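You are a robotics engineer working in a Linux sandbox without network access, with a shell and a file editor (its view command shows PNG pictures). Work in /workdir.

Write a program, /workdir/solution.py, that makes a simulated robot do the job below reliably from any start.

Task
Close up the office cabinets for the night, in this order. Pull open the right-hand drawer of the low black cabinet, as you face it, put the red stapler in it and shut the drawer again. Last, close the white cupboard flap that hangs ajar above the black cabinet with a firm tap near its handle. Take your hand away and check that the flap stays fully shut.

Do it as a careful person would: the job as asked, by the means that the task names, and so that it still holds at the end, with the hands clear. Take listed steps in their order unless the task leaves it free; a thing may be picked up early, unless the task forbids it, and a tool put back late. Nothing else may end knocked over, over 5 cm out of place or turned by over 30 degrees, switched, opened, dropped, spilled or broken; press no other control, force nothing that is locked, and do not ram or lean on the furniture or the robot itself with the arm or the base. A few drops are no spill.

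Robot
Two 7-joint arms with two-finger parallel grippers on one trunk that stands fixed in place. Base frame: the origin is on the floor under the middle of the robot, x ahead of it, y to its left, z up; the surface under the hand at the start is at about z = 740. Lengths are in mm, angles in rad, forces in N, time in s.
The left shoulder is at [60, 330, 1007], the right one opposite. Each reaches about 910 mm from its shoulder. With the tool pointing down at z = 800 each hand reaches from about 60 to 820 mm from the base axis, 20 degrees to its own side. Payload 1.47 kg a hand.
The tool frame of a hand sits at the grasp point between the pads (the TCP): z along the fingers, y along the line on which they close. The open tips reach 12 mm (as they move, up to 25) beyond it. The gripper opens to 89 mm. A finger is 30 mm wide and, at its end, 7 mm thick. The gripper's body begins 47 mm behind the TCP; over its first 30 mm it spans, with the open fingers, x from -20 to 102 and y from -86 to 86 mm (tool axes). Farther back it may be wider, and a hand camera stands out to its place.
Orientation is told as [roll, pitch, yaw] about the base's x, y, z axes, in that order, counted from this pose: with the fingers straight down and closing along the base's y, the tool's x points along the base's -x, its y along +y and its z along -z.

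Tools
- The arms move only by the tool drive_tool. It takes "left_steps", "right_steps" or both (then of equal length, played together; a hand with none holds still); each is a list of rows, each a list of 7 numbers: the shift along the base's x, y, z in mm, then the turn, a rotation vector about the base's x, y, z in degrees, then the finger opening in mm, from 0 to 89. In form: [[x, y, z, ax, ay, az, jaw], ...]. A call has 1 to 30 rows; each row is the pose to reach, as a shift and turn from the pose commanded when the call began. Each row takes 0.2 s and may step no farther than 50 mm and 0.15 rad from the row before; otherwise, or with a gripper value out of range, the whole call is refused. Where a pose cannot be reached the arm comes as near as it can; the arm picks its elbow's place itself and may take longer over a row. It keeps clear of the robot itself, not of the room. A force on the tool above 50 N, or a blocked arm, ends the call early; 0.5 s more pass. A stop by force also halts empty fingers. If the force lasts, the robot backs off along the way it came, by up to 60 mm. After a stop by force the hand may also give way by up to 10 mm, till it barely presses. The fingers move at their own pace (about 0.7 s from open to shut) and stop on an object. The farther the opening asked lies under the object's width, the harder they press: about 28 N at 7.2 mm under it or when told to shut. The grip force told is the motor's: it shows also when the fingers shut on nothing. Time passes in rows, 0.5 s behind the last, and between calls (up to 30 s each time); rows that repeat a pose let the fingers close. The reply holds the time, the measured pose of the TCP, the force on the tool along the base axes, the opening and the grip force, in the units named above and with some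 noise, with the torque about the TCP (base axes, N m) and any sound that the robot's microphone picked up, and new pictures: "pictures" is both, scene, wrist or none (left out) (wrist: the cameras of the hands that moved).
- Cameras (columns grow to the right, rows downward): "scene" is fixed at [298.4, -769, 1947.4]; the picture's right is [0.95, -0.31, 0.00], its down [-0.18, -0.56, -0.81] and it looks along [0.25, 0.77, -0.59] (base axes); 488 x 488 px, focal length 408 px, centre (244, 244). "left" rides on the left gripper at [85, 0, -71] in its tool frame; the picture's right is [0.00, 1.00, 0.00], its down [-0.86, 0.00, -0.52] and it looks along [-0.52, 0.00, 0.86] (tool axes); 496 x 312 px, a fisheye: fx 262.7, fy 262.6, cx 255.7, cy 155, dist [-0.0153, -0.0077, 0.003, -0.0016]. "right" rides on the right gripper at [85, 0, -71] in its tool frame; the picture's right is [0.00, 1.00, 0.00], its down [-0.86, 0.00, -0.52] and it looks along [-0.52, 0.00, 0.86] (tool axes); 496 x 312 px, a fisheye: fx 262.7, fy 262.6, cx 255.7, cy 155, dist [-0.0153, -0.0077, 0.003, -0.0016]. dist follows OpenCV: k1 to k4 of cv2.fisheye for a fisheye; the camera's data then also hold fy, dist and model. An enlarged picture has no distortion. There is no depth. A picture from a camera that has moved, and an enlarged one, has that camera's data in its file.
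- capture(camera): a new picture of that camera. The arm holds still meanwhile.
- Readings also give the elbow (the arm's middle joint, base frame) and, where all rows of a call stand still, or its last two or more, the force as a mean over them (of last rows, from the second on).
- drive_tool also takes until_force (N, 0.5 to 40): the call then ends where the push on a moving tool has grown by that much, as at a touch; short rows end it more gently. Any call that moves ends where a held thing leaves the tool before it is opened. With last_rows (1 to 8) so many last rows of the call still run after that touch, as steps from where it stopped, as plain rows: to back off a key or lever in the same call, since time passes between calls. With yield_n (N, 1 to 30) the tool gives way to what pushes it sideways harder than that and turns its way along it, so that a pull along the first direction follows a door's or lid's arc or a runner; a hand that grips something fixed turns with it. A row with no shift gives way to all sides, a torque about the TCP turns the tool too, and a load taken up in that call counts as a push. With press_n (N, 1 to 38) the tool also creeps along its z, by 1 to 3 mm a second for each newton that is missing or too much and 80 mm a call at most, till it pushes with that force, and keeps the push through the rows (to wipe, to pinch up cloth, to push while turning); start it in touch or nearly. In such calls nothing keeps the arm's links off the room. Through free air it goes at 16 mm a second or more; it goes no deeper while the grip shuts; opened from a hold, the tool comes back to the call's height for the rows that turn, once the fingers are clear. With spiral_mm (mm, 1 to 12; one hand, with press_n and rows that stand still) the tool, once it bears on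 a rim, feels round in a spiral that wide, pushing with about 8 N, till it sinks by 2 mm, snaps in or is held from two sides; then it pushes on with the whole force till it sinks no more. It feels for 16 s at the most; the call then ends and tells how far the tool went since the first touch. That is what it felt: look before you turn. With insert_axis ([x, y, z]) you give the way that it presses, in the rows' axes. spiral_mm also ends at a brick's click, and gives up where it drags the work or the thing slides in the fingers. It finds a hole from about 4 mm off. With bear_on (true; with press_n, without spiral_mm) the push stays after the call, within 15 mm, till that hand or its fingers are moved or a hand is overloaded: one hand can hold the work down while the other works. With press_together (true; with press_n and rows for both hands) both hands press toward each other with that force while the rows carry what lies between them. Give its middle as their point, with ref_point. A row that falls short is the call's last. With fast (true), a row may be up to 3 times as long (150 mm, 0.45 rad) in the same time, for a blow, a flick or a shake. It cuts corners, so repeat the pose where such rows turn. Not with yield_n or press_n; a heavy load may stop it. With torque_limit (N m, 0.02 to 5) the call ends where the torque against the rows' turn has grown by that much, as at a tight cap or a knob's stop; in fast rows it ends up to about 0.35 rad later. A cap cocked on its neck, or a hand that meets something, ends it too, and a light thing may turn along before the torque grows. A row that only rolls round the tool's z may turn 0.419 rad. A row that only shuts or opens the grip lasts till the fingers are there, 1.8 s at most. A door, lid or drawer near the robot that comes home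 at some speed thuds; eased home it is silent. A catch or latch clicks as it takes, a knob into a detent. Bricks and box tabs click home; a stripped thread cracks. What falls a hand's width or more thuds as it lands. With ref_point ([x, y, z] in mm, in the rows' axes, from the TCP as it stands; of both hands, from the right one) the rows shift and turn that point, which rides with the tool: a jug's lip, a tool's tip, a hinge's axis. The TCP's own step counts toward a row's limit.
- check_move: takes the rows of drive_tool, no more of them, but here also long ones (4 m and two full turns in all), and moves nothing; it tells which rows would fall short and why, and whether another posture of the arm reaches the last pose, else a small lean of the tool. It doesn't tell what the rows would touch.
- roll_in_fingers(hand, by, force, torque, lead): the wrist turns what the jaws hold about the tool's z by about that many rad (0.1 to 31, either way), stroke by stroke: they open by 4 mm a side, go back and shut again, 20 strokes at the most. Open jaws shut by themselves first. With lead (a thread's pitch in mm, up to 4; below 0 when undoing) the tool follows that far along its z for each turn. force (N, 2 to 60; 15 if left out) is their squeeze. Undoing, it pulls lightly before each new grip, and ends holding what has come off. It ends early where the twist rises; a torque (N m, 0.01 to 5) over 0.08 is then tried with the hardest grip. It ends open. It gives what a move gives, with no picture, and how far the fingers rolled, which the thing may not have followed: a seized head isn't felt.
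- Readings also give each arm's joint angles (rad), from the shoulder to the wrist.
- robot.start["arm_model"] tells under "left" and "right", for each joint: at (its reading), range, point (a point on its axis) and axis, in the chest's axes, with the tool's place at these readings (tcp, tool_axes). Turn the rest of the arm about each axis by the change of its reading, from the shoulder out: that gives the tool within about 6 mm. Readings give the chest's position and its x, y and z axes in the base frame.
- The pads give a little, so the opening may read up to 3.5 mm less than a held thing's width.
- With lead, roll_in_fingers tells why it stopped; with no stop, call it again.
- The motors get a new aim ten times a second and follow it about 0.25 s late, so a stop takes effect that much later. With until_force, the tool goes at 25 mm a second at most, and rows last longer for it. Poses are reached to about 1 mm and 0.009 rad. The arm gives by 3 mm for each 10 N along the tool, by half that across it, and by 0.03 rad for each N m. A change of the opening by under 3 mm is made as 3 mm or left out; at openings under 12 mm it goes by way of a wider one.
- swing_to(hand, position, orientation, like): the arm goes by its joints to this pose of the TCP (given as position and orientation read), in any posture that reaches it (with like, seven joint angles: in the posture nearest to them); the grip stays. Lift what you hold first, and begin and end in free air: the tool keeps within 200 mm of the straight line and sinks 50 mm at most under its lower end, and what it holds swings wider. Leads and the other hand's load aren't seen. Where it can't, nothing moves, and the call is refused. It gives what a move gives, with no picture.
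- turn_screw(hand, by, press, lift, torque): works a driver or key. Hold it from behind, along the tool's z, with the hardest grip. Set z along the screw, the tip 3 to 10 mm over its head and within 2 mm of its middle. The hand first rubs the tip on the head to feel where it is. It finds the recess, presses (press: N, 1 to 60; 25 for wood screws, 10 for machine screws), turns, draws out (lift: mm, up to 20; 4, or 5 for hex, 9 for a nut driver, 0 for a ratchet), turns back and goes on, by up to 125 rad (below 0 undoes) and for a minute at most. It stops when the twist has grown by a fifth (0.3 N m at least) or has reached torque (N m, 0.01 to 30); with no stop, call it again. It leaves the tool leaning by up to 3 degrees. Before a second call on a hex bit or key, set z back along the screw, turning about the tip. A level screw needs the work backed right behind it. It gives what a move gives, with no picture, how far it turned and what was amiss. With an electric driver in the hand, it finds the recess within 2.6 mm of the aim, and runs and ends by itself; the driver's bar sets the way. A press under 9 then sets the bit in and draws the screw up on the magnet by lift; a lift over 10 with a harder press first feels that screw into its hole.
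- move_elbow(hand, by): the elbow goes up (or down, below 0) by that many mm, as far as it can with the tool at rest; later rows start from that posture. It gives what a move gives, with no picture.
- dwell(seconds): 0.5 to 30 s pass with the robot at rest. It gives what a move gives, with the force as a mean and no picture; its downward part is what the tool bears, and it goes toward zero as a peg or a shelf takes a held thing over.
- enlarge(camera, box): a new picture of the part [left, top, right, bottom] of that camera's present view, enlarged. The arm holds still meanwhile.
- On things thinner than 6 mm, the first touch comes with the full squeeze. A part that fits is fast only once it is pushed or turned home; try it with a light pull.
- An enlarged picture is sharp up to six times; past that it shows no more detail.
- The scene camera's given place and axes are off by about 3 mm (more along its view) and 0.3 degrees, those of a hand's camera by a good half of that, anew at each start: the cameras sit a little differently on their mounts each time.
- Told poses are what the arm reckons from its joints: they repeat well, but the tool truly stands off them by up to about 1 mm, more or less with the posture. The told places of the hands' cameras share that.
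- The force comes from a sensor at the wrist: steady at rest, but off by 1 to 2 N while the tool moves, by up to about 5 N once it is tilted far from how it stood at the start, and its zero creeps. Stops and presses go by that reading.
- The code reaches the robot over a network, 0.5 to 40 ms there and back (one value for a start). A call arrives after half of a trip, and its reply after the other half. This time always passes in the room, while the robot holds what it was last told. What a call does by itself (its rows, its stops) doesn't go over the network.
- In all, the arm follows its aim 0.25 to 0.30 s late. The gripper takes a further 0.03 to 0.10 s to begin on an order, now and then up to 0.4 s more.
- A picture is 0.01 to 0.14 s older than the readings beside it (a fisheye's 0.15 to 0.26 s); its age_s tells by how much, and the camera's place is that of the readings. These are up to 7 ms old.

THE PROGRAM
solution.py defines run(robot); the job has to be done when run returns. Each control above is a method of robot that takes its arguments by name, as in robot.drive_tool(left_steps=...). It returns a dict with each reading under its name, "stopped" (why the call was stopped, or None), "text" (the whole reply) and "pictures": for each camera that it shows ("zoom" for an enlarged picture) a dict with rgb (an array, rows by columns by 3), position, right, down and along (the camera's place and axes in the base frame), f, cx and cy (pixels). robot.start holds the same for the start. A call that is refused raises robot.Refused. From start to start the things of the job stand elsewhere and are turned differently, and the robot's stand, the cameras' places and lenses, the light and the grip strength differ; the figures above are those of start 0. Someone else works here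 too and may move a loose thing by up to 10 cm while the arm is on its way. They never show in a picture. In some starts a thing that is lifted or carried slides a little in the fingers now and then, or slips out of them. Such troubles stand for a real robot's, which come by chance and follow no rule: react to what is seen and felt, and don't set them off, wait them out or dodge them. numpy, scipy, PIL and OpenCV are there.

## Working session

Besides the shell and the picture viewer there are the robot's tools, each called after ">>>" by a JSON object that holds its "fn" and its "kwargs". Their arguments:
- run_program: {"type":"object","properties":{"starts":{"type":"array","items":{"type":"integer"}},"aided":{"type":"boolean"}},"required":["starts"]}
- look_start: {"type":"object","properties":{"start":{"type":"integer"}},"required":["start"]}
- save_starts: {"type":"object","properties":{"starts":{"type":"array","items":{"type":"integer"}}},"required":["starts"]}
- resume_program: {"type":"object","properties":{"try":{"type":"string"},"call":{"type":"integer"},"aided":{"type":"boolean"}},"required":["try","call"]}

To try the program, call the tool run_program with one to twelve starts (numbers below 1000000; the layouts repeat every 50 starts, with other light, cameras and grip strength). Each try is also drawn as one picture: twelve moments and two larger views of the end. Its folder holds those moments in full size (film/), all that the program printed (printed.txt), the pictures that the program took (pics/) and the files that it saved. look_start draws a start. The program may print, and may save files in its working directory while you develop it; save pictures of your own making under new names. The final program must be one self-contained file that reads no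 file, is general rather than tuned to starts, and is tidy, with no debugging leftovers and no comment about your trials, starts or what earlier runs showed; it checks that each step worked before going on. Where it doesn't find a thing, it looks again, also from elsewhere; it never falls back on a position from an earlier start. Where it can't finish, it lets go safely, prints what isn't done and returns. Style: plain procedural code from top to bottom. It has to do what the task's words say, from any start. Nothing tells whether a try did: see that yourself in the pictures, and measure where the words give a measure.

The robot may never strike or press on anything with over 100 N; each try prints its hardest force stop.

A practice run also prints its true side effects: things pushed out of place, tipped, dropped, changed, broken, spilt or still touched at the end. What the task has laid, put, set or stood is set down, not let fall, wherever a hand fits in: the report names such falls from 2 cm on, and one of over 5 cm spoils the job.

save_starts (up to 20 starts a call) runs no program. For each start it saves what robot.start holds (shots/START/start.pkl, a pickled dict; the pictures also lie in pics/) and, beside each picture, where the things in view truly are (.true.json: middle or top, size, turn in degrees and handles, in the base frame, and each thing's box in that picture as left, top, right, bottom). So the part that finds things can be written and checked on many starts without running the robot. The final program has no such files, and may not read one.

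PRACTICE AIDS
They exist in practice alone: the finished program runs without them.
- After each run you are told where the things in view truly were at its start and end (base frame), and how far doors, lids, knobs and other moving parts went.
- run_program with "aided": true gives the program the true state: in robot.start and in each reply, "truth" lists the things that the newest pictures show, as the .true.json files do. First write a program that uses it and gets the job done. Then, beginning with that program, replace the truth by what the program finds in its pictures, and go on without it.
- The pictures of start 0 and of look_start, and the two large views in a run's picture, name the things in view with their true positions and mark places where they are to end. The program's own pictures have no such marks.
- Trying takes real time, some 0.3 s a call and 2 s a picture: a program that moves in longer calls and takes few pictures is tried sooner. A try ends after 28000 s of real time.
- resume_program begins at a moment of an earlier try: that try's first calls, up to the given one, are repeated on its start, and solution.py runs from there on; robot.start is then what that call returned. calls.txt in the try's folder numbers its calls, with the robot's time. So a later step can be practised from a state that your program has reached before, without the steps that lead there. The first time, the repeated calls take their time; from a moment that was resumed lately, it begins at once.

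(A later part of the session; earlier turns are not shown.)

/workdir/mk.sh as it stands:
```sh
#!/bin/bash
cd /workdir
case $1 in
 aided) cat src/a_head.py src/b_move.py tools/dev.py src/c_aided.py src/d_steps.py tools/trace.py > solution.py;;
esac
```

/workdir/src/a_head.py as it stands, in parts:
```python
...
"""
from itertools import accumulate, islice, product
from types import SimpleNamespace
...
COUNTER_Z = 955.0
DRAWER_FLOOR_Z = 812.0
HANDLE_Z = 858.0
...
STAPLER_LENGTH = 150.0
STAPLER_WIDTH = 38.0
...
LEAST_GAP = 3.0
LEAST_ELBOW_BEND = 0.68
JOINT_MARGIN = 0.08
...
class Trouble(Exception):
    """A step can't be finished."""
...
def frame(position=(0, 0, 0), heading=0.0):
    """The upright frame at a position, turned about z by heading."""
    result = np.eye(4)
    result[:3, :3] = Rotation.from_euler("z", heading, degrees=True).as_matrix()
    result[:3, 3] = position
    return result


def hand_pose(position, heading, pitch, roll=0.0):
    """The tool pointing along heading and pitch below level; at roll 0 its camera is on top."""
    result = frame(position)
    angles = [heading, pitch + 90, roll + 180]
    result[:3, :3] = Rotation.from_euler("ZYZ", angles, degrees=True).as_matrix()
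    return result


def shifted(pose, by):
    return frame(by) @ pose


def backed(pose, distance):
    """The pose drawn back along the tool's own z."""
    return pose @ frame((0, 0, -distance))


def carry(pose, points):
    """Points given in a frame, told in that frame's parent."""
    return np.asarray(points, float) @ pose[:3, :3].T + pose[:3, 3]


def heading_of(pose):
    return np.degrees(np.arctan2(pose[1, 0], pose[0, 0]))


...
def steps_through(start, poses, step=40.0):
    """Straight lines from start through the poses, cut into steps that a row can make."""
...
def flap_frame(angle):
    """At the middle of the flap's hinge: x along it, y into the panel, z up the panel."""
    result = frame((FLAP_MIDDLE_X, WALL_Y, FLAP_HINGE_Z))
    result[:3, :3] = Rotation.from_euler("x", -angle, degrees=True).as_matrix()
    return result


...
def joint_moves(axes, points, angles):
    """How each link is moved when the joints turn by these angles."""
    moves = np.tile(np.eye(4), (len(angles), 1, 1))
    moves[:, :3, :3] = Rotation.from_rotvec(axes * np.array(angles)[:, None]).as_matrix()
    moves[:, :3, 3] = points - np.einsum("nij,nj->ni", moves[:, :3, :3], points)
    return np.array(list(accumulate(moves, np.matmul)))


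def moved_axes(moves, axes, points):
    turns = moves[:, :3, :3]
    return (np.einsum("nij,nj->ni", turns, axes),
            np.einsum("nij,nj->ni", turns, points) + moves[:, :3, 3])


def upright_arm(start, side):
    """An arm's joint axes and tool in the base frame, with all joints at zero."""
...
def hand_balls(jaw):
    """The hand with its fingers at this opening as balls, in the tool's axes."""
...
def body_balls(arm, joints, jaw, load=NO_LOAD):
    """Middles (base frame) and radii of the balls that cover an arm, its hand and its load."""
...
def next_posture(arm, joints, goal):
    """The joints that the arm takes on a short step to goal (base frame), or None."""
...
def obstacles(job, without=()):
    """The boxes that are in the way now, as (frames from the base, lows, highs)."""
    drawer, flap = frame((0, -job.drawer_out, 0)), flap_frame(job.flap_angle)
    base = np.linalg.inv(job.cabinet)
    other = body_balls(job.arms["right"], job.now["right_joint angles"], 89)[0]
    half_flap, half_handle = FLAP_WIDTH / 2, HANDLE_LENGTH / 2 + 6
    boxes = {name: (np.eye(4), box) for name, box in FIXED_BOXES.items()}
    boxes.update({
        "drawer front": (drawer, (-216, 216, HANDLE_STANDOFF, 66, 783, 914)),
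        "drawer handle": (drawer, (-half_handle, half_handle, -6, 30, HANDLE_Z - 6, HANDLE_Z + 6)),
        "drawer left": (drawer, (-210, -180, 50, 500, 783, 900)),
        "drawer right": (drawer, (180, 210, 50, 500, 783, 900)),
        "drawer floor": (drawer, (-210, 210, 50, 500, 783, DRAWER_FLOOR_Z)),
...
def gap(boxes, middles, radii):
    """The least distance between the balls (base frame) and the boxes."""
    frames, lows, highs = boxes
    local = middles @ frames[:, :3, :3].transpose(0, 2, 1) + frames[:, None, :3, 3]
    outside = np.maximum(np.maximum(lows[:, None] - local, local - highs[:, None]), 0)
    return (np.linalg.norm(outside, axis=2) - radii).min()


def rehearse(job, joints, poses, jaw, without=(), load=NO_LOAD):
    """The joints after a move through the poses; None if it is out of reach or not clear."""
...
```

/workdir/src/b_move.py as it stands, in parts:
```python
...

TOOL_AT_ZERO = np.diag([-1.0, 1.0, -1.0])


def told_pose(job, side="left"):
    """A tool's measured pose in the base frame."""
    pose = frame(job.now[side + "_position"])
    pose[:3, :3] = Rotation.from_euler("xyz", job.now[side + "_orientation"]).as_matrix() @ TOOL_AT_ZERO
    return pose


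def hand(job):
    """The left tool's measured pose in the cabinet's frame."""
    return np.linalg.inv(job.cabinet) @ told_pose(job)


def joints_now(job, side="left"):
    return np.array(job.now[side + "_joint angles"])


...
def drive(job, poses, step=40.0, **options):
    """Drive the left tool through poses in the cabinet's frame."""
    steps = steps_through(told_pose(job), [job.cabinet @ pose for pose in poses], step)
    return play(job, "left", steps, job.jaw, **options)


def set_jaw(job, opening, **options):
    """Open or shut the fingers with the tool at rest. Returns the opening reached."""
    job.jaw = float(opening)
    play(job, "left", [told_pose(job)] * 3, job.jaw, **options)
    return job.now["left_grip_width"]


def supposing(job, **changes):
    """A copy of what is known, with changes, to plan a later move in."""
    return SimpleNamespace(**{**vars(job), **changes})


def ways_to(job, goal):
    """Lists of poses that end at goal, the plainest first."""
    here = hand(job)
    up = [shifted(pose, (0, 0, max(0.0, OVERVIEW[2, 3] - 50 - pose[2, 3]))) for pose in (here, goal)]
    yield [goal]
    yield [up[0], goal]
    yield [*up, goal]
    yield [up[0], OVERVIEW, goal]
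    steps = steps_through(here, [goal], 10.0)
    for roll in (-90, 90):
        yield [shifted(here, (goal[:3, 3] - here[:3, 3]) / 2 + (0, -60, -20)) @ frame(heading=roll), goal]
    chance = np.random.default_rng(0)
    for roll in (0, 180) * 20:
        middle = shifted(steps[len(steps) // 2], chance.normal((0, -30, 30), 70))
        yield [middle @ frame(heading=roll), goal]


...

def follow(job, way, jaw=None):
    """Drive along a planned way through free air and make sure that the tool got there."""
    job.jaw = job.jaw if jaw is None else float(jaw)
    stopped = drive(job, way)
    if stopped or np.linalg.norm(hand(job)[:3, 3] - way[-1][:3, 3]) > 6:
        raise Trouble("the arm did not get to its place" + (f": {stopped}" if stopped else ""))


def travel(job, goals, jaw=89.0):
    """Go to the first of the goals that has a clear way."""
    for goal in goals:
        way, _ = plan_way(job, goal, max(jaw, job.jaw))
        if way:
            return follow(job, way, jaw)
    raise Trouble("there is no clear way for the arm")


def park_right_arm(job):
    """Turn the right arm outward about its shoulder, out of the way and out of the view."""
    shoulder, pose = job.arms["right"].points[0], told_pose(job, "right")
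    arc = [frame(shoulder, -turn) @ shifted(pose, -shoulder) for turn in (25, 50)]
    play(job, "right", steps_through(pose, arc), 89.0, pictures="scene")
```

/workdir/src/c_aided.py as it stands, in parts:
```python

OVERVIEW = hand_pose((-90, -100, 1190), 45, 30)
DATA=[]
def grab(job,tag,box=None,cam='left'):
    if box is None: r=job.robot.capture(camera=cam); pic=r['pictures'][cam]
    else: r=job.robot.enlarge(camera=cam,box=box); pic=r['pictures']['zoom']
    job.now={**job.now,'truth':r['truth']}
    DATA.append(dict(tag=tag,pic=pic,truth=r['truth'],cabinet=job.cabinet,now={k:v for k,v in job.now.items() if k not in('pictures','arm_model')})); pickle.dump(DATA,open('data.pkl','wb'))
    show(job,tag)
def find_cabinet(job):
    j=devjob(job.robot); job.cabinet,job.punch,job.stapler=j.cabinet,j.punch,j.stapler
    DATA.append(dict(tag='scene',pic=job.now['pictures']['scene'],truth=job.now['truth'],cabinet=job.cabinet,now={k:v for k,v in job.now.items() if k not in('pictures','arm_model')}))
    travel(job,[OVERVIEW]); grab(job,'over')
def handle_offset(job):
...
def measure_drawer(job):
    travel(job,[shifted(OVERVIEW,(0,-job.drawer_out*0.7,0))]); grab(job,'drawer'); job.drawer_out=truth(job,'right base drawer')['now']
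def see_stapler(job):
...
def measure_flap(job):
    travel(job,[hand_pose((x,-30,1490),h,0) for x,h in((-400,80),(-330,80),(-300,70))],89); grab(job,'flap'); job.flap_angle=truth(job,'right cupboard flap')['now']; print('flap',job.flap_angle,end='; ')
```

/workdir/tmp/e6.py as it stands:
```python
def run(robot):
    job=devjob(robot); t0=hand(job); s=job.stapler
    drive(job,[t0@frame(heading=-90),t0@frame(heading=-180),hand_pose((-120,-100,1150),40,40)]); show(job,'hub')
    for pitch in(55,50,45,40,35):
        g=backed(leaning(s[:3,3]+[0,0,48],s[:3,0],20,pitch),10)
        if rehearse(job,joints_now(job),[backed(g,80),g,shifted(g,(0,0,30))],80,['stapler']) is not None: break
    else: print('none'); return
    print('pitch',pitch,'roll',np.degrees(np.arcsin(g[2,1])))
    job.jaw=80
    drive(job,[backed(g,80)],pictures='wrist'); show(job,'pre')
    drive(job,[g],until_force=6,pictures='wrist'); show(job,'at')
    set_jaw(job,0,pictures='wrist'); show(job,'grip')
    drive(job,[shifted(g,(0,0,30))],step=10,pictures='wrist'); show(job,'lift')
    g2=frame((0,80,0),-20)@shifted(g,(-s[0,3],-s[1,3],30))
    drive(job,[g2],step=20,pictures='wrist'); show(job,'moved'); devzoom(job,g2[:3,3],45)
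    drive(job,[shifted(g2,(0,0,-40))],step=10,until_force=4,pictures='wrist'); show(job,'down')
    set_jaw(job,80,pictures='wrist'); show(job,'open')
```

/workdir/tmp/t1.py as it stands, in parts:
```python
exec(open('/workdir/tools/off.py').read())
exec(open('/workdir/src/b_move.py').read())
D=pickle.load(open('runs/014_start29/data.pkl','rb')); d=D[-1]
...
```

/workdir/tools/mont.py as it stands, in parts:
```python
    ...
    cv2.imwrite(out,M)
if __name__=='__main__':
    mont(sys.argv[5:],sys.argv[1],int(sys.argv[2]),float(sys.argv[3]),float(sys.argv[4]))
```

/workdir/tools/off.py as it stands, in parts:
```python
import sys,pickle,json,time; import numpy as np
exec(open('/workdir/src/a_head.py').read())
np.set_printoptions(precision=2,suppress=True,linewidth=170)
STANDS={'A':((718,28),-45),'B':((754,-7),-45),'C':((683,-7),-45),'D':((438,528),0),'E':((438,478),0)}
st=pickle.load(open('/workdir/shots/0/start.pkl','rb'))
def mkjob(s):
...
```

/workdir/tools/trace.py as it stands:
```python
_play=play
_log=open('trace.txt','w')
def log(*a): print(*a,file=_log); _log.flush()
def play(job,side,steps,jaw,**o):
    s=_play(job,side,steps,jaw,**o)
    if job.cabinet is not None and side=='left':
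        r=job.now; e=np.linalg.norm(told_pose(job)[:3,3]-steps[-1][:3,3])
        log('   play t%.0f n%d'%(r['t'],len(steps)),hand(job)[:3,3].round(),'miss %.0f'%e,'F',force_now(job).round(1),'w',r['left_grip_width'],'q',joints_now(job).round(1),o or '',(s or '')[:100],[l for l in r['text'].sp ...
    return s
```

```bash
cd /workdir && cat > src/d_steps.py <<'E'


# ---------------------------------------------------------------- the drawer

DRAWER_PARTS = ("drawer front", "drawer handle", "drawer left", "drawer right", "drawer floor")
DRAWER_OPEN = 300.0
HANDLE_JAW = 38.0


def off_the_handle(grip):
    """The way back from the drawer's handle and up over the drawer."""
    back = shifted(backed(grip, 45), (0, 0, 5))
    return [back, shifted(back, (-40, 0, 60)), shifted(back, (-60, 0, 160))]


def plan_slide(job, target):
    """A way to the drawer's handle, and a grip on it that can take the drawer to target."""
    after = supposing(job, drawer_out=target)
    for pitch, heading, x in product((20, 30, 10), (70, 60, 80, 50), (-50, -70, 0)):
        grip = backed(hand_pose((x, -job.drawer_out, HANDLE_Z), heading, pitch, 90), 9)
        end = shifted(grip, (0, job.drawer_out - target, 0))
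        way, joints = plan_way(job, backed(grip, 50), HANDLE_JAW, off_the_handle(grip)[:0:-1])
        joints = rehearse(job, joints, [grip, end], HANDLE_JAW, DRAWER_PARTS)
        if rehearse(after, joints, off_the_handle(end), HANDLE_JAW, ("drawer handle",)) is not None:
            return way, grip
    raise Trouble("the drawer's handle is out of reach")


def slide_drawer(job, target, overrun, force):
    """Take the handle, slide the drawer till it is out by target, let go and look where it is."""
    way, grip = plan_slide(job, target)
    follow(job, way, HANDLE_JAW)
    drive(job, [grip], until_force=8)
    if 5 < set_jaw(job, 0, yield_n=4) < 16:
        end = shifted(hand(job), (0, job.drawer_out - target + overrun, 0))
        drive(job, [end], 15.0, until_force=force)
        job.drawer_out = max(0.0, job.drawer_out + grip[1, 3] - hand(job)[1, 3])
    set_jaw(job, HANDLE_JAW)
    withdraw(job, [off_the_handle(hand(job)), off_the_handle(hand(job))[:1]], ("drawer handle",))
    measure_drawer(job)


def open_drawer(job):
    for _ in range(3):
        slide_drawer(job, DRAWER_OPEN, overrun=0, force=25)
        if job.drawer_out > DRAWER_OPEN - 25:
            return
    raise Trouble("the drawer did not open")


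def shut_drawer(job):
    for _ in range(3):
        slide_drawer(job, 0.0, overrun=15, force=12)
        if job.drawer_out < 3:
            return
    raise Trouble("the drawer did not shut")


# ---------------------------------------------------------------- the stapler

STAPLER_JAW = 80.0
CARRY_HEIGHT = 22.0
RED_ARM_MIDDLE = np.array([0.0, 0.0, 47.0])
RED_ARM_AXIS = np.array([0.993, 0.0, -0.12])


def within_reach(job, pose):
    """Whether the wrist can be near enough to the shoulder for this pose."""
    wrist = job.cabinet @ backed(pose, 247)
    offset = wrist[:3, 3] - job.arms["left"].points[0]
    along = offset @ wrist[:3, 2]
    return np.hypot(along, np.sqrt(offset @ offset - along ** 2) - 76) < 641


def hand_clear(job, boxes, pose, balls):
    return gap(boxes, carry(job.cabinet @ pose, balls[:, :3]), balls[:, 3]) > LEAST_GAP


def stapler_grips(job):
    """Grips on the stapler's red arm that the hand fits into, the best first.

    The pads always lie along the stapler. To reach far, the hand leans over, so that
    they pinch the arm from corner to corner.
    """
    axis = job.stapler[:3, :3] @ RED_ARM_AXIS
    boxes, balls, grips = obstacles(job, ("stapler",)), hand_balls(STAPLER_JAW), []
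    for heading, pitch, offset in product(range(-40, 121, 10), (85, 72, 62, 54, 48, 43, 38, 33, 28),
                                          (0, -15, 15, -30, 30, -45, 45)):
        grip = hand_pose(carry(job.stapler, RED_ARM_MIDDLE + offset * RED_ARM_AXIS), heading, pitch)
        across = np.cross(grip[:3, 2], axis)
        across *= np.copysign(1 / np.linalg.norm(across), across @ grip[:3, 1])
        twist = np.degrees(np.arccos(min(1.0, across @ grip[:3, 1])))
        lean = np.degrees(np.arcsin(abs(across[2])))
        grip[:3, :2] = np.column_stack([np.cross(across, grip[:3, 2]), across])
        grip = backed(grip, min(10.0, lean / 3))
        if lean < 52 and within_reach(job, shifted(grip, (0, 0, CARRY_HEIGHT))):
            cost = lean ** 2 / 30 + abs(offset) + max(0, 60 - pitch) + twist / 6 + abs(heading - 35) / 10
            grips.append((cost, grip))
    grips.sort(key=lambda entry: entry[0])
    return (grip for _, grip in grips if hand_clear(job, boxes, grip, balls))


def stapler_balls(hold):
    """The stapler as balls in the tool's axes; hold is the tool's pose in the stapler's frame."""
    middles = list(product(np.linspace(-58, 58, 6), [0], (24, 42)))
    return np.c_[carry(np.linalg.inv(hold), middles), np.full(len(middles), 24)]


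def off_the_stapler(grip, distance=70.0):
    """The way back from a grip on the stapler, to where the fingers are clear of it."""
    return [backed(grip, distance / 2), shifted(backed(grip, distance), (0, 0, distance / 3.5))]


def plan_carry(job, joints, grip):
    """The poses that take the gripped stapler to the drawer's floor, or None."""
    hold = np.linalg.inv(job.stapler) @ grip
    load, balls = stapler_balls(hold), hand_balls(STAPLER_JAW)
    boxes = obstacles(job, ("stapler",))
    lifted = shifted(grip, (0, 0, CARRY_HEIGHT))
    joints = rehearse(job, joints, [lifted], STAPLER_WIDTH, ("stapler",))
    middle = (70 - job.drawer_out + 15) / 2
    spots = product((0, -40, 40, -80, 80), (0, -20, 20, -40), range(-90, 91, 15))
    for x, y, turn in sorted(spots, key=lambda s: abs(s[0]) + 2 * abs(s[1]) + abs(s[2])):
        spot = frame((x, middle + y, DRAWER_FLOOR_Z), heading_of(job.stapler) + turn)
        down = spot @ hold
        if not (within_reach(job, down) and hand_clear(job, boxes, down, balls + (0, 0, 0, 6))
                and hand_clear(job, boxes, shifted(down, (0, 0, 60)), load + (0, 0, 0, 20))
                and hand_clear(job, boxes, shifted(down, (0, 0, 110)), load + (0, 0, 0, 20))):
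            continue
        over = shifted(down, (0, 0, lifted[2, 3] - down[2, 3]))
        way = [over, shifted(down, (0, 0, min(40.0, over[2, 3] - down[2, 3])))]
        there = rehearse(job, joints, way, STAPLER_WIDTH, ("stapler",), load)
        if rehearse(job, there, [down, *off_the_stapler(down)], STAPLER_JAW, ("stapler",)) is not None:
            return [lifted, *way, down]
    return None


def plan_stapler(job):
    """A way to the stapler, a grip on it and the poses that carry it into the drawer."""
    for grip in islice(stapler_grips(job), 60):
        near, ready = off_the_stapler(grip)
        way, joints = plan_way(job, ready, STAPLER_JAW)
        joints = rehearse(job, joints, [near, grip], STAPLER_JAW, ("stapler",))
        carrying = joints is not None and plan_carry(job, joints, grip)
        if carrying:
            return way, grip, carrying
    raise Trouble("the stapler is out of reach")


def holding_stapler(job):
    return job.jaw == 0 and 25 < job.now["left_grip_width"] < 55


def stapler_stayed(job):
    """Look at the stapler from where the hand is; False if it is no longer where it was."""
    before, seen = job.stapler, see_stapler(job)
    if seen is None:
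        return False
    job.stapler = seen
    ends = [(-STAPLER_LENGTH / 2, 0, 0), (STAPLER_LENGTH / 2, 0, 0)]
    return np.linalg.norm(carry(seen, ends) - carry(before, ends), axis=1).max() < 10


def take_stapler(job, hold):
    """Close in on the stapler, looking before each step, and grip it. True if it is held."""
    for distance in (35, 0):
        if not stapler_stayed(job) or drive(job, [backed(job.stapler @ hold, distance)], until_force=4):
            return False
    if not stapler_stayed(job):
        return False
    set_jaw(job, 0)
    return holding_stapler(job) and stapler_stayed(job)


def let_go(job):
    """Lower the stapler, if it is held, till it rests; then open the fingers and draw back."""
    if holding_stapler(job):
        drive(job, [shifted(hand(job), (0, 0, DRAWER_FLOOR_Z + 30 - hand(job)[2, 3]))], 10.0, until_force=4)
    set_jaw(job, STAPLER_JAW)
    withdraw(job, [off_the_stapler(hand(job), distance) for distance in (70, 50, 30)], ("stapler",))


def move_stapler(job):
    """One go at taking the stapler and setting it down in the drawer."""
    way, grip, carrying = plan_stapler(job)
    hold = np.linalg.inv(job.stapler) @ grip
    follow(job, way, STAPLER_JAW)
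    if take_stapler(job, hold):
        for pose in carrying[:-1]:
            if drive(job, [pose], 25.0) or not holding_stapler(job):
                break
        job.stapler = carrying[-1] @ np.linalg.inv(hold)
    let_go(job)


def put_stapler_away(job):
    find_stapler(job)
    for _ in range(8):
        move_stapler(job)
        find_stapler(job)
        if job.stapler[2, 3] < COUNTER_Z - 50:
            job.stapler = None
            return
    raise Trouble("the stapler could not be set down in the drawer")


# ---------------------------------------------------------------- the flap

TAP_DOWN = 305.0
TAP_RUN_UP = 25.0
FLAP_PARTS = ("flap", "flap handle", "cupboards")


def plan_tap(job, follow_through):
    """A way to the flap, and the end of a stroke just past the shut flap above its handle."""
    for heading, pitch, x in product((80, 70, 60), (0, -8), (-15, -45)):
        first, last = (carry(flap_frame(angle), (x, 0, -TAP_DOWN)) for angle in (job.flap_angle, 0))
        direction = flap_frame(job.flap_angle / 2)[:3, 1]
        pose = hand_pose((0, 0, 0), heading, pitch)
        corners = carry(pose, list(product((-15, 15), (-7, 7), [25])))
        pose = shifted(pose, (0, -corners[:, 1].max(), 0))
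        ready = shifted(pose, first - TAP_RUN_UP * direction)
        end = shifted(pose, last + follow_through * direction)
        way, joints = plan_way(job, ready, job.jaw, [backed(ready, 50)])
        if rehearse(job, joints, [end], 0, FLAP_PARTS) is not None:
            return way, end
    raise Trouble("the flap is out of reach")


def tap_flap_shut(job):
    measure_flap(job)
    for follow_through in (18.0, 21.0, 24.0, 27.0):
        way, end = plan_tap(job, follow_through)
        follow(job, way, 0)
        ready = told_pose(job)
        stroke = steps_through(ready, [job.cabinet @ end], 55.0)
        if play(job, "left", [*stroke, stroke[-1], *stroke[-2::-1], ready], 0.0, fast=True):
            follow(job, way[-1:])
        job.now = job.robot.dwell(seconds=2)
        measure_flap(job)
        if job.flap_angle < 0.5:
            return
    raise Trouble("the flap does not stay shut")


# ---------------------------------------------------------------- the job

def run(robot):
    arms = {side: upright_arm(robot.start, side) for side in ("left", "right")}
    job = SimpleNamespace(robot=robot, now=robot.start, arms=arms, jaw=89.0, cabinet=None,
                          drawer_out=0.0, flap_angle=20.0, stapler=None, punch=None)
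    park_right_arm(job)
    find_cabinet(job)
    open_drawer(job)
    put_stapler_away(job)
    shut_drawer(job)
    tap_flap_shut(job)
E
python3 - <<'E'
p='/workdir/src/b_move.py'; s=open(p).read()
a=s.index('def ways_to'); b=s.index('def follow')
s=s[:a]+'''def ways_to(job, goal, lead_in):
    """Lists of poses that end at goal, the plainest first. Some go by the lead-in poses."""
    here = hand(job)
    up = [shifted(pose, (0, 0, max(0.0, TRAVEL_Z - pose[2, 3]))) for pose in (here, goal)]
    yield [goal]
    if lead_in:
        yield [*lead_in, goal]
    yield [up[0], goal]
    yield [*up, goal]
    yield [up[0], OVERVIEW, *lead_in, goal]
    halfway = shifted(here, (goal[:3, 3] - here[:3, 3]) / 2 + (0, -60, -20))
    for roll in (-90, 90):
        yield [halfway @ frame(heading=roll), *lead_in, goal]


def detours_to(job, goal):
    """Ways to goal by one pose that is drawn at random near the middle of the straight way."""
    steps, chance = steps_through(hand(job), [goal], 10.0), np.random.default_rng(0)
    for roll in (0, 180) * 20:
        middle = shifted(steps[len(steps) // 2], chance.normal((0, -30, 30), 70))
        yield [middle @ frame(heading=roll), goal]


def first_clear(job, ways, jaw, without=()):
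    """The first way that is clear and the joints at its end, or (None, None)."""
    for way in ways:
        joints = rehearse(job, joints_now(job), way, jaw, without)
        if joints is not None:
            return way, joints
    return None, None


def plan_way(job, goal, jaw, lead_in=()):
    return first_clear(job, ways_to(job, goal, lead_in), jaw)


'''+s[b:]
a=s.index('def travel'); b=s.index('def park_right_arm')
s=s[:a]+'''def travel(job, goal):
    """Go to goal and open the fingers. False, with nothing moved, if there is no clear way."""
    way, _ = first_clear(job, chain(ways_to(job, goal, ()), detours_to(job, goal)), 89.0)
    if way:
        follow(job, way, 89.0)
    return way is not None


def withdraw(job, ways, without):
    """Draw the hand back from the things named in without, by the first clear way."""
    way, _ = first_clear(job, ways, job.jaw, without)
    if way:
        follow(job, way)


'''+s[b:]
s=s.replace('''TOOL_AT_ZERO = np.diag([-1.0, 1.0, -1.0])
''','''TOOL_AT_ZERO = np.diag([-1.0, 1.0, -1.0])
TRAVEL_Z = 1120.0
OVERVIEW = hand_pose((-90, -100, 1190), 45, 30)
''')
open(p,'w').write(s)
p='/workdir/src/a_head.py'; s=open(p).read()
s=s.replace('accumulate, islice','accumulate, chain, islice'); open(p,'w').write(s)
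p='/workdir/src/c_aided.py'; s=open(p).read()
s=s.replace("OVERVIEW = hand_pose((-90, -100, 1190), 45, 30)\n","").replace("travel(job,[OVERVIEW])","assert travel(job,OVERVIEW)").replace("travel(job,[shifted(OVERVIEW,(0,-job.drawer_out*0.7,0))])","assert travel(job,shifted(OVERVIEW,(0,-job.drawer_out*0.7,0)))")
s=s.replace("travel(job,[hand_pose((x,-30,1490),h,0) for x,h in((-400,80),(-330,80),(-300,70))],89)","assert any(travel(job,hand_pose((x,-30,1490),h,0)) for x,h in((-400,80),(-330,80),(-300,70)))")
open(p,'w').write(s)
E
cat > tools/fake.py <<'E'
# kinematic stand-in for the robot, to test the planning offline
import sys,pickle,time,numpy as np
from multiprocessing import Pool
for f in('a_head','b_move','d_steps'): exec(open('/workdir/src/%s.py'%f).read())
np.set_printoptions(precision=2,suppress=True,linewidth=170)
STANDS={'A':((718,28),-45),'B':((754,-7),-45),'C':((683,-7),-45),'D':((438,528),0),'E':((438,478),0)}
st=pickle.load(open('/workdir/shots/0/start.pkl','rb'))
def setq(job,side,q):
    a=job.arms[side]; T=joint_moves(a.axes,a.points,q)[-1]@a.tool
    job.now={**job.now,side+'_joint angles':q,side+'_position':T[:3,3],side+'_orientation':Rotation.from_matrix(T[:3,:3]@TOOL_AT_ZERO).as_euler('xyz'),'stopped':None}
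def play(job,side,steps,jaw,**o):
    q=joints_now(job,side); W=job.W
    global JOINT_MARGIN,LEAST_ELBOW_BEND
    keep=JOINT_MARGIN,LEAST_ELBOW_BEND; JOINT_MARGIN,LEAST_ELBOW_BEND=0,0.5
    stopped=None
    try:
      for s in steps_through(told_pose(job,side),steps,25):
        if side=='left':
            h=np.linalg.inv(job.cabinet)@s
            if W.held is not None and 'until_force' in o and (h@W.held)[2,3]<DRAWER_FLOOR_Z-3: stopped='touch'; break
            if W.bar and h[1,3]>0: stopped='touch'; break
        q=next_posture(job.arms[side],q,s)
        if q is None: raise Trouble('FAKE: fell short')
        setq(job,side,q)
    finally: JOINT_MARGIN,LEAST_ELBOW_BEND=keep
    if side=='left':
        h=hand(job); w=jaw
        if o.get('fast'): W.flap=0
        if W.held is not None: W.stapler=h@W.held
        if W.bar: W.out=max(0,-h[1,3]-8)
        if jaw>0: W.held=None; W.bar=False
        elif abs(h[2,3]-HANDLE_Z)<10 and abs(h[1,3]+W.out)<20 and W.held is None: W.bar=True; w=11
        elif W.held is not None or np.linalg.norm(h[:3,3]-carry(W.stapler,(0,0,47)))<60: W.held=np.linalg.inv(h)@W.stapler; w=36; W.grip=h if W.grip is None else W.grip
        job.now['left_grip_width']=w; W.qs.append(q)
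    return stopped
def go(job,p):
    if not travel(job,p): raise Trouble('no way to view')
def find_stapler(job): go(job,OVERVIEW); job.stapler=job.W.stapler
def see_stapler(job): return job.W.stapler
def measure_drawer(job): go(job,shifted(OVERVIEW,(0,-job.drawer_out*0.7,0))); job.drawer_out=job.W.out
def measure_flap(job):
    if not any(travel(job,hand_pose((x,-30,1490),h,0)) for x,h in((-400,80),(-330,80),(-300,70))): raise Trouble('no flap view')
    job.flap_angle=job.W.flap
def mk(stand,sp):
    (x,y),a=stand
    job=SimpleNamespace(now=dict(st),arms={h:upright_arm(st,h) for h in('left','right')},cabinet=frame((x,y,0),a),drawer_out=0,flap_angle=20,punch=frame((-168,162,955),20),stapler=frame((sp[0],sp[1],955),sp[2]),jaw=89.,robot=SimpleNamespace())
    job.robot.dwell=lambda seconds: job.now
    job.W=SimpleNamespace(held=None,bar=False,out=0,flap=20,stapler=job.stapler,grip=None,qs=[])
    return job
def one(arg):
    name,stand,sp=arg; job=mk(stand,sp); t=time.time()
    try:
        park_right_arm(job); go(job,OVERVIEW); open_drawer(job); put_stapler_away(job); shut_drawer(job); tap_flap_shut(job); r='ok'
    except Trouble as e: r=str(e)
    return name,tuple(np.round(sp).astype(int).tolist()),r,round(time.time()-t),round(float(np.abs(np.array(job.W.qs)[:,0]).max()),1)
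def known():
    import json,glob
    out=[]
    for k in range(30):
        T=[t for f in glob.glob('/workdir/shots/%d/**/*scene*.true.json'%k,recursive=True) for t in json.load(open(f))]
        dr=[t for t in T if t['name']=='right base drawer'][0]; s=[t for t in T if t['name']=='stapler'][0]
        n=np.array(dr['axis']); o=np.array(dr['handles'][0]); a=np.degrees(np.arctan2(n[0],-n[1]))
        p=np.linalg.inv(frame((o[0],o[1],0),a))@frame(s['centre'],s['yaw'])
        out.append((k,((o[0],o[1]),a),(p[0,3],p[1,3],heading_of(p))))
    return out
if __name__=='__main__':
    with Pool() as P:
        for r in P.imap(one,known()): print(r)
E
nproc; OMP_NUM_THREADS=1 OPENBLAS_NUM_THREADS=1 python3 tools/fake.py
```

```text
2Traceback (most recent call last):
  File "/workdir/tools/fake.py", line 68, in <module>
    for r in P.imap(one,known()): print(r)
                        ~~~~~^^
  File "/workdir/tools/fake.py", line 61, in known
    dr=[t for t in T if t['name']=='right base drawer'][0]; s=[t for t in T if t['name']=='stapler'][0]
                        ~^^^^^^^^
TypeError: string indices must be integers, not 'str'
```

```bash
cd /workdir && ls shots/0 shots/0/pics; head -c 600 shots/0/pics/*scene*.true.json; echo; grep -n "def project" -A16 tools/base.py; grep -n "def cabframe" -B8 -A8 tools/base.py; python3 -c "
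import pickle
D=pickle.load(open('runs/014_start1/data.pkl','rb'))
print([d['tag'] for d in D]); print({k:v for k,v in D[1]['pic'].items() if k!='rgb'}); print({k:v for k,v in D[0]['pic'].items() if k!='rgb'})"
```

```text
shots/0:
pics
start.pkl

shots/0/pics:
000_left.json
000_left.png
000_left.true.json
000_right.json
000_right.png
000_right.true.json
000_scene.json
000_scene.png
000_scene.true.json
{"time_s": 0.0, "things": [{"name": "right base drawer", "centre": [864.0, 174.0, 841.0], "handles": [[718.0, 28.0, 858.0]], "moves": "slides", "axis": [-0.71, -0.71, 0.0], "now": 0.0, "shut_open": [0.0, 374.0], "box": [238, 315, 358, 384]}, {"name": "stapler", "centre": [824.0, 18.0, 971.0], "size": [150.0, 38.0, 32.0], "yaw": 133.0, "tilt": 0, "foot_top_z": [955.0, 987.0], "box": [301, 318, 347, 340]}, {"name": "right cupboard flap", "centre": [687.0, 285.0, 1580.0], "handles": [[623.0, 222.0, 1452.0]], "moves": "turns", "axis": [-0.71, 0.71, 0.0], "pivot": [517.0, 542.0, 1778.0], "now": 20.
32:def project(c,P):
33-    d=np.asarray(P,float)-c['position']; x=d@np.array(c['right']); y=d@np.array(c['down']); z=d@np.array(c['along'])
34-    if c.get('model')=='fisheye':
35-        r=np.hypot(x,y)+1e-9; th=np.arctan2(r,z); k=c['dist']; td=th*(1+k[0]*th**2+k[1]*th**4+k[2]*th**6+k[3]*th**8)
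36-        return np.stack([c['cx']+c['f']*td*x/r,c['cy']+c['fy']*td*y/r],-1)
37-    return np.stack([c['cx']+c['f']*x/z,c['cy']+c.get('fy',c['f'])*y/z],-1)
38-def cabframe(T):
39-    dr=[t for t in T if t['name']=='right base drawer'][0]; n=unit(dr['axis']); o=np.array(dr['handles'][0])-n*dr['now']; o[2]=0
40-    C=np.array([[-n[1],n[0],0],-n,[0,0,1]]).T
41-    return C,o,np.degrees(np.arctan2(C[1,0],C[0,0]))
42-class H:
43-    def __init__(s,robot):
44-        s.robot=robot; s.r=robot.start; s.jaw={h:min(89,s.r[h+'_grip_width']) for h in('left','right')}; s.log=[]
45-    def show(s,h,tag=''):
46-        r=s.r; print(tag,'t',r['t'],'p',r[h+'_position'],'F',r[h+'_force'],'w',r[h+'_grip_width'],'q',r[h+'_joint angles'],'stop',r['stopped'],[l for l in r['text'].split('\n') if not l.startswith(('left','right','chest','t:','pictures'))],[(t['name'][:9],t['now']) for t in r.get('truth',[]) if t['name'] in('right base drawer','right cupboard flap')])
47-    def rows(s,h,p,R=None,jaw=None,step=40,n=None):
48-        p0,R0_=pose(s.r,h); R=R0_ if R is None else R
30-        q=np.clip(q+dq,lim[:,0]+.05,lim[:,1]-.05)
31-    return None
32-def project(c,P):
33-    d=np.asarray(P,float)-c['position']; x=d@np.array(c['right']); y=d@np.array(c['down']); z=d@np.array(c['along'])
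34-    if c.get('model')=='fisheye':
35-        r=np.hypot(x,y)+1e-9; th=np.arctan2(r,z); k=c['dist']; td=th*(1+k[0]*th**2+k[1]*th**4+k[2]*th**6+k[3]*th**8)
36-        return np.stack([c['cx']+c['f']*td*x/r,c['cy']+c['fy']*td*y/r],-1)
37-    return np.stack([c['cx']+c['f']*x/z,c['cy']+c.get('fy',c['f'])*y/z],-1)
38:def cabframe(T):
39-    dr=[t for t in T if t['name']=='right base drawer'][0]; n=unit(dr['axis']); o=np.array(dr['handles'][0])-n*dr['now']; o[2]=0
40-    C=np.array([[-n[1],n[0],0],-n,[0,0,1]]).T
41-    return C,o,np.degrees(np.arctan2(C[1,0],C[0,0]))
42-class H:
43-    def __init__(s,robot):
44-        s.robot=robot; s.r=robot.start; s.jaw={h:min(89,s.r[h+'_grip_width']) for h in('left','right')}; s.log=[]
45-    def show(s,h,tag=''):
46-        r=s.r; print(tag,'t',r['t'],'p',r[h+'_position'],'F',r[h+'_force'],'w',r[h+'_grip_width'],'q',r[h+'_joint angles'],'stop',r['stopped'],[l for l in r['text'].split('\n') if not l.startswith(('left','right','chest','t:','pictures'))],[(t['name'][:9],t['now']) for t in r.get('truth',[]) if t['name'] in('right base drawer','right cupboard flap')])
['scene', 'over', 'drawer', 'find', 'see', 'find', 'drawer', 'flap', 'flap', 'flap']
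{'position': array([ 601. ,  -14.9, 1298.5]), 'right': array([ 3.e-04, -1.e+00,  2.e-04]), 'down': array([-8.766e-01, -3.000e-04, -4.810e-01]), 'along': array([ 0.481 , -0.    , -0.8766]), 'f': 262.7, 'cx': 255.7, 'cy': 155.0, 'fy': 262.6, 'dist': array([-0.0153, -0.0077,  0.003 , -0.0016]), 'model': 'fisheye', 'age_s': 0.181}
{'position': array([ 234.5, -764.8, 1929.3]), 'right': array([ 0.9228, -0.3852,  0.    ]), 'down': array([-0.2249, -0.5388, -0.8119]), 'along': array([ 0.3127,  0.7492, -0.5838]), 'f': 394.4, 'cx': 244.0, 'cy': 244.0, 'age_s': 0.106}
```

```bash
cd /workdir && sed -i "s/for t in json.load(open(f))\]/for t in json.load(open(f))['things']]/" tools/fake.py && export OMP_NUM_THREADS=1 OPENBLAS_NUM_THREADS=1 && time python3 tools/fake.py
```

```text
(0, (82, 68, 178), 'ok', 0, 1.9)
(1, (3, 106, 20), 'ok', 1, 2.7)
(2, (10, 177, -2), 'ok', 0, 1.9)
(3, (55, 126, -147), 'ok', 1, 2.5)
(4, (2, 64, 4), 'ok', 1, 1.5)
(5, (1, 133, -11), 'ok', 1, 1.0)
(6, (7, 170, 59), 'ok', 0, 1.6)
(7, (49, 88, 113), "the drawer's handle is out of reach", 1, 1.9)
(8, (62, 86, -131), 'ok', 0, 1.6)
(9, (34, 181, 178), "the drawer's handle is out of reach", 2, 2.3)
(10, (48, 126, 136), 'ok', 0, 1.6)
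(11, (51, 120, 52), 'ok', 1, 1.5)
(12, (60, 114, 111), 'ok', 0, 1.6)
(13, (0, 212, -2), 'ok', 2, 0.4)
(14, (35, 112, -24), 'ok', 0, 1.6)
(15, (54, 158, -170), "the drawer's handle is out of reach", 2, 2.3)
(16, (47, 69, -173), 'ok', 0, 1.7)
(17, (13, 75, -15), 'ok', 1, 0.9)
(18, (2, 183, 25), 'ok', 0, 1.6)
(19, (47, 132, -63), 'ok', 0, 1.6)
(20, (38, 103, -128), 'ok', 1, 1.5)
(21, (-1, 116, -26), 'ok', 1, 2.5)
(22, (32, 139, 44), 'ok', 1, 2.7)
(23, (41, 133, 41), 'ok', 0, 1.6)
(24, (41, 67, -150), 'ok', 1, 0.7)
(25, (66, 144, -126), 'ok', 1, 2.5)
(26, (50, 106, -86), 'ok', 1, 0.5)
(27, (54, 112, -11), 'ok', 0, 1.6)
(28, (54, 173, 90), 'ok', 1, 1.5)
(29, (44, 147, 12), 'ok', 1, 1.0)
real	0m12.368s
user	0m23.506s
sys	0m0.083s
```

```bash
cd /workdir && cat > tmp/t2.py <<'E'
import sys; sys.path.insert(0,'/workdir/tools')
import fake; from fake import *
K=known()
_f=fake.follow
def follow(job,way,jaw=None):
    _f(job,way,jaw); a=job.arms['left']; q=joints_now(job)
    print('  ',len(way),hand(job)[:3,3].round(),q.round(1),'elbow',carry(np.linalg.inv(job.cabinet),moved_axes(joint_moves(a.axes,a.points,q),a.axes,a.points)[1][3]).round())
fake.follow=follow
for k in map(int,sys.argv[1:]): print(one(K[k]))
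E
python3 tmp/t2.py 7 9 1
```

```text
   2 [ -90. -100. 1190.] [ 1.2  0.1 -0.5  1.7 -0.9  0.7  1.2] elbow [-649. -257. 1294.]
   1 [-78. -48. 878.] [ 1.2  0.7 -0.6  1.8 -1.6  0.6  0.8] elbow [-509. -309. 1200.]
   3 [-136. -344. 1041.] [ 1.6  0.4 -0.4  1.7 -1.2  1.3  0.5] elbow [-608. -355. 1259.]
   1 [ -90. -310. 1190.] [ 1.5  0.2 -0.5  1.5 -1.   1.1  1.4] elbow [-633. -308. 1283.]
   1 [ -90. -100. 1190.] [ 1.3  0.1 -0.6  1.7 -0.9  0.7  1.2] elbow [-649. -259. 1293.]
   1 [  -2.   70. 1081.] [ 0.3  0.7  0.2  1.1 -0.1  0.6 -1.5] elbow [-532. -147. 1203.]
   2 [ -54. -112.  941.] [ 0.3  0.4  0.3  1.9 -0.1  0.1 -1.6] elbow [-574. -184. 1252.]
   1 [ -90. -101. 1190.] [ 1.9  0.8 -1.7  1.8  0.4  0.5  0.4] elbow [-599. -413. 1221.]
(7, (49, 88, 113), "the drawer's handle is out of reach", 1, 1.9)
   2 [ -90. -100. 1190.] [ 0.9 -0.1 -0.3  1.9 -1.1  0.7  1.3] elbow [-650. -243. 1303.]
   1 [-89. -52. 878.] [ 1.   0.5 -0.3  1.9 -1.6  0.9  0.8] elbow [-484. -276. 1231.]
   3 [-148. -347. 1041.] [ 1.4  0.3 -0.   1.7 -1.1  1.6  0.6] elbow [-558. -337. 1265.]
   1 [ -90. -310. 1190.] [ 1.3  0.  -0.1  1.7 -1.1  1.1  1.5] elbow [-621. -276. 1298.]
   1 [ -90. -100. 1190.] [ 1.  -0.1 -0.4  1.9 -1.1  0.7  1.3] elbow [-650. -240. 1303.]
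   1 [ -14.  164. 1078.] [ 0.2  0.6 -0.1  1.2  0.3  0.7 -0.9] elbow [-497. -137. 1213.]
   2 [ -49. -125.  940.] [ 1.   0.3 -0.5  2.1 -0.   0.  -0.2] elbow [-541. -263. 1271.]
   1 [ -90. -100. 1190.] [ 2.3  0.5 -1.9  2.  -0.1  0.4  0.7] elbow [-619. -375. 1271.]
(9, (34, 181, 178), "the drawer's handle is out of reach", 2, 2.3)
   2 [ -90. -100. 1190.] [ 1.2  0.1 -0.5  1.7 -0.9  0.7  1.2] elbow [-649. -257. 1294.]
   1 [-78. -48. 878.] [ 1.2  0.7 -0.6  1.8 -1.6  0.6  0.8] elbow [-509. -309. 1200.]
   3 [-136. -344. 1041.] [ 1.6  0.4 -0.4  1.7 -1.2  1.3  0.5] elbow [-608. -355. 1259.]
   1 [ -90. -310. 1190.] [ 1.5  0.2 -0.5  1.5 -1.   1.1  1.4] elbow [-633. -308. 1283.]
   1 [ -90. -100. 1190.] [ 1.3  0.1 -0.6  1.7 -0.9  0.7  1.2] elbow [-649. -259. 1293.]
   1 [ -36.   92. 1079.] [ 0.4  0.7 -0.2  1.1  0.3  0.8 -0.2] elbow [-528. -165. 1209.]
   2 [ -39. -121.  937.] [ 0.9  0.5 -0.3  1.8  0.1  0.3  0.2] elbow [-545. -258. 1241.]
   1 [ -90. -100. 1190.] [ 1.8  0.2 -1.2  1.7 -0.7  0.6  1.1] elbow [-643. -295. 1289.]
   1 [ -78. -347.  878.] [ 1.8  1.  -0.8  1.6 -0.8  0.9  0.5] elbow [-560. -454. 1145.]
   3 [-136.  -44. 1041.] [ 1.8  0.5 -1.4  2.  -1.2  0.4  0.4] elbow [-604. -361. 1254.]
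   1 [ -90. -100. 1190.] [ 1.9  0.3 -1.4  1.7 -0.6  0.5  1. ] elbow [-639. -312. 1284.]
   1 [-400.  -30. 1490.] [ 2.6  0.8 -2.6  1.8 -0.7  0.8  1. ] elbow [-744. -425. 1249.]
   1 [-219.   67. 1496.] [ 1.4  0.4 -1.4  1.1 -0.8  0.9  1.1] elbow [-593. -293. 1268.]
   1 [-400.  -30. 1490.] [ 2.7  0.7 -2.6  1.8 -0.8  0.8  1. ] elbow [-757. -413. 1256.]
(1, (3, 106, 20), 'ok', 1, 2.7)
```

```bash
cd /workdir && python3 - <<'E'
p='/workdir/src/b_move.py'; s=open(p).read()
s=s.replace('''def withdraw(''','''def go_to_overview(job):
    """Go to where the hand's camera overlooks the cabinet, in the posture it had there first."""
    if not travel(job, OVERVIEW):
        raise Trouble("there is no clear way for the arm")
    joints, boxes = joints_now(job), obstacles(job)
    if job.posture is None:
        job.posture = joints
    swing = (body_balls(job.arms["left"], between, job.jaw) for between in np.linspace(joints, job.posture, 20))
    if np.abs(joints - job.posture).max() > 0.25 and all(gap(boxes, *balls) > LEAST_GAP for balls in swing):
        with suppress(job.robot.Refused):
            job.now = job.robot.swing_to(hand="left", position=list(job.now["left_position"]),
                                         orientation=list(job.now["left_orientation"]),
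                                         like=job.posture.tolist())


def withdraw(''')
open(p,'w').write(s)
p='/workdir/src/a_head.py'; s=open(p).read()
s=s.replace('from itertools','from contextlib import suppress\nfrom itertools'); open(p,'w').write(s)
p='/workdir/src/d_steps.py'; s=open(p).read()
s=s.replace("cabinet=None,\n","cabinet=None,\n                          posture=None,\n"); open(p,'w').write(s)
p='/workdir/src/c_aided.py'; s=open(p).read()
s=s.replace("assert travel(job,OVERVIEW); grab(job,'over')","go_to_overview(job); grab(job,'over')").replace("assert travel(job,OVERVIEW); grab(job,'find')","go_to_overview(job); log('posture',joints_now(job),job.posture,job.now['text'][-200:].replace('\\n','|') if 'stops' in job.now['text'] else ''); grab(job,'find')")
open(p,'w').write(s)
p='/workdir/tools/fake.py'; s=open(p).read()
s=s.replace("def find_stapler(job): go(job,OVERVIEW)","def find_stapler(job): go_to_overview(job)").replace("park_right_arm(job); go(job,OVERVIEW)","park_right_arm(job); go_to_overview(job)").replace("jaw=89.,","jaw=89.,posture=None,")
s=s.replace("    job.W=Simple","    job.robot.Refused=KeyError\n    def swing_to(hand,position,orientation,like): setq(job,'left',np.array(like)); return job.now\n    job.robot.swing_to=swing_to\n    job.W=Simple")
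open(p,'w').write(s)
E
export OMP_NUM_THREADS=1 OPENBLAS_NUM_THREADS=1; python3 tools/fake.py | tr '\n' ' '; ./mk.sh aided
```

```text
(0, (82, 68, 178), 'ok', 0, 1.7) (1, (3, 106, 20), 'ok', 1, 1.8) (2, (10, 177, -2), 'ok', 0, 1.8) (3, (55, 126, -147), 'ok', 1, 1.9) (4, (2, 64, 4), 'ok', 1, 1.4) (5, (1, 133, -11), 'ok', 1, 1.0) (6, (7, 170, 59), 'ok', 0, 1.4) (7, (49, 88, 113), 'ok', 1, 1.9) (8, (62, 86, -131), 'ok', 0, 1.4) (9, (34, 181, 178), 'ok', 0, 2.3) (10, (48, 126, 136), 'ok', 0, 1.5) (11, (51, 120, 52), 'ok', 1, 1.4) (12, (60, 114, 111), 'ok', 0, 1.4) (13, (0, 212, -2), 'ok', 2, 0.8) (14, (35, 112, -24), 'ok', 0, 1.4) (15, (54, 158, -170), 'ok', 0, 2.3) (16, (47, 69, -173), 'ok', 0, 1.6) (17, (13, 75, -15), 'ok', 1, 0.9) (18, (2, 183, 25), 'ok', 0, 1.4) (19, (47, 132, -63), 'ok', 0, 1.4) (20, (38, 103, -128), 'ok', 1, 1.4) (21, (-1, 116, -26), 'ok', 1, 1.9) (22, (32, 139, 44), 'ok', 1, 1.7) (23, (41, 133, 41), 'ok', 0, 1.4) (24, (41, 67, -150), 'ok', 1, 0.8) (25, (66, 144, -126), 'ok', 1, 1.9) (26, (50, 106, -86), 'ok', 1, 0.8) (27, (54, 112, -11), 'ok', 0, 1.4) (28, (54, 173, 90), 'ok', 1, 1.4) (29, (44, 147, 12), 'ok', 1, 0.8) 
```

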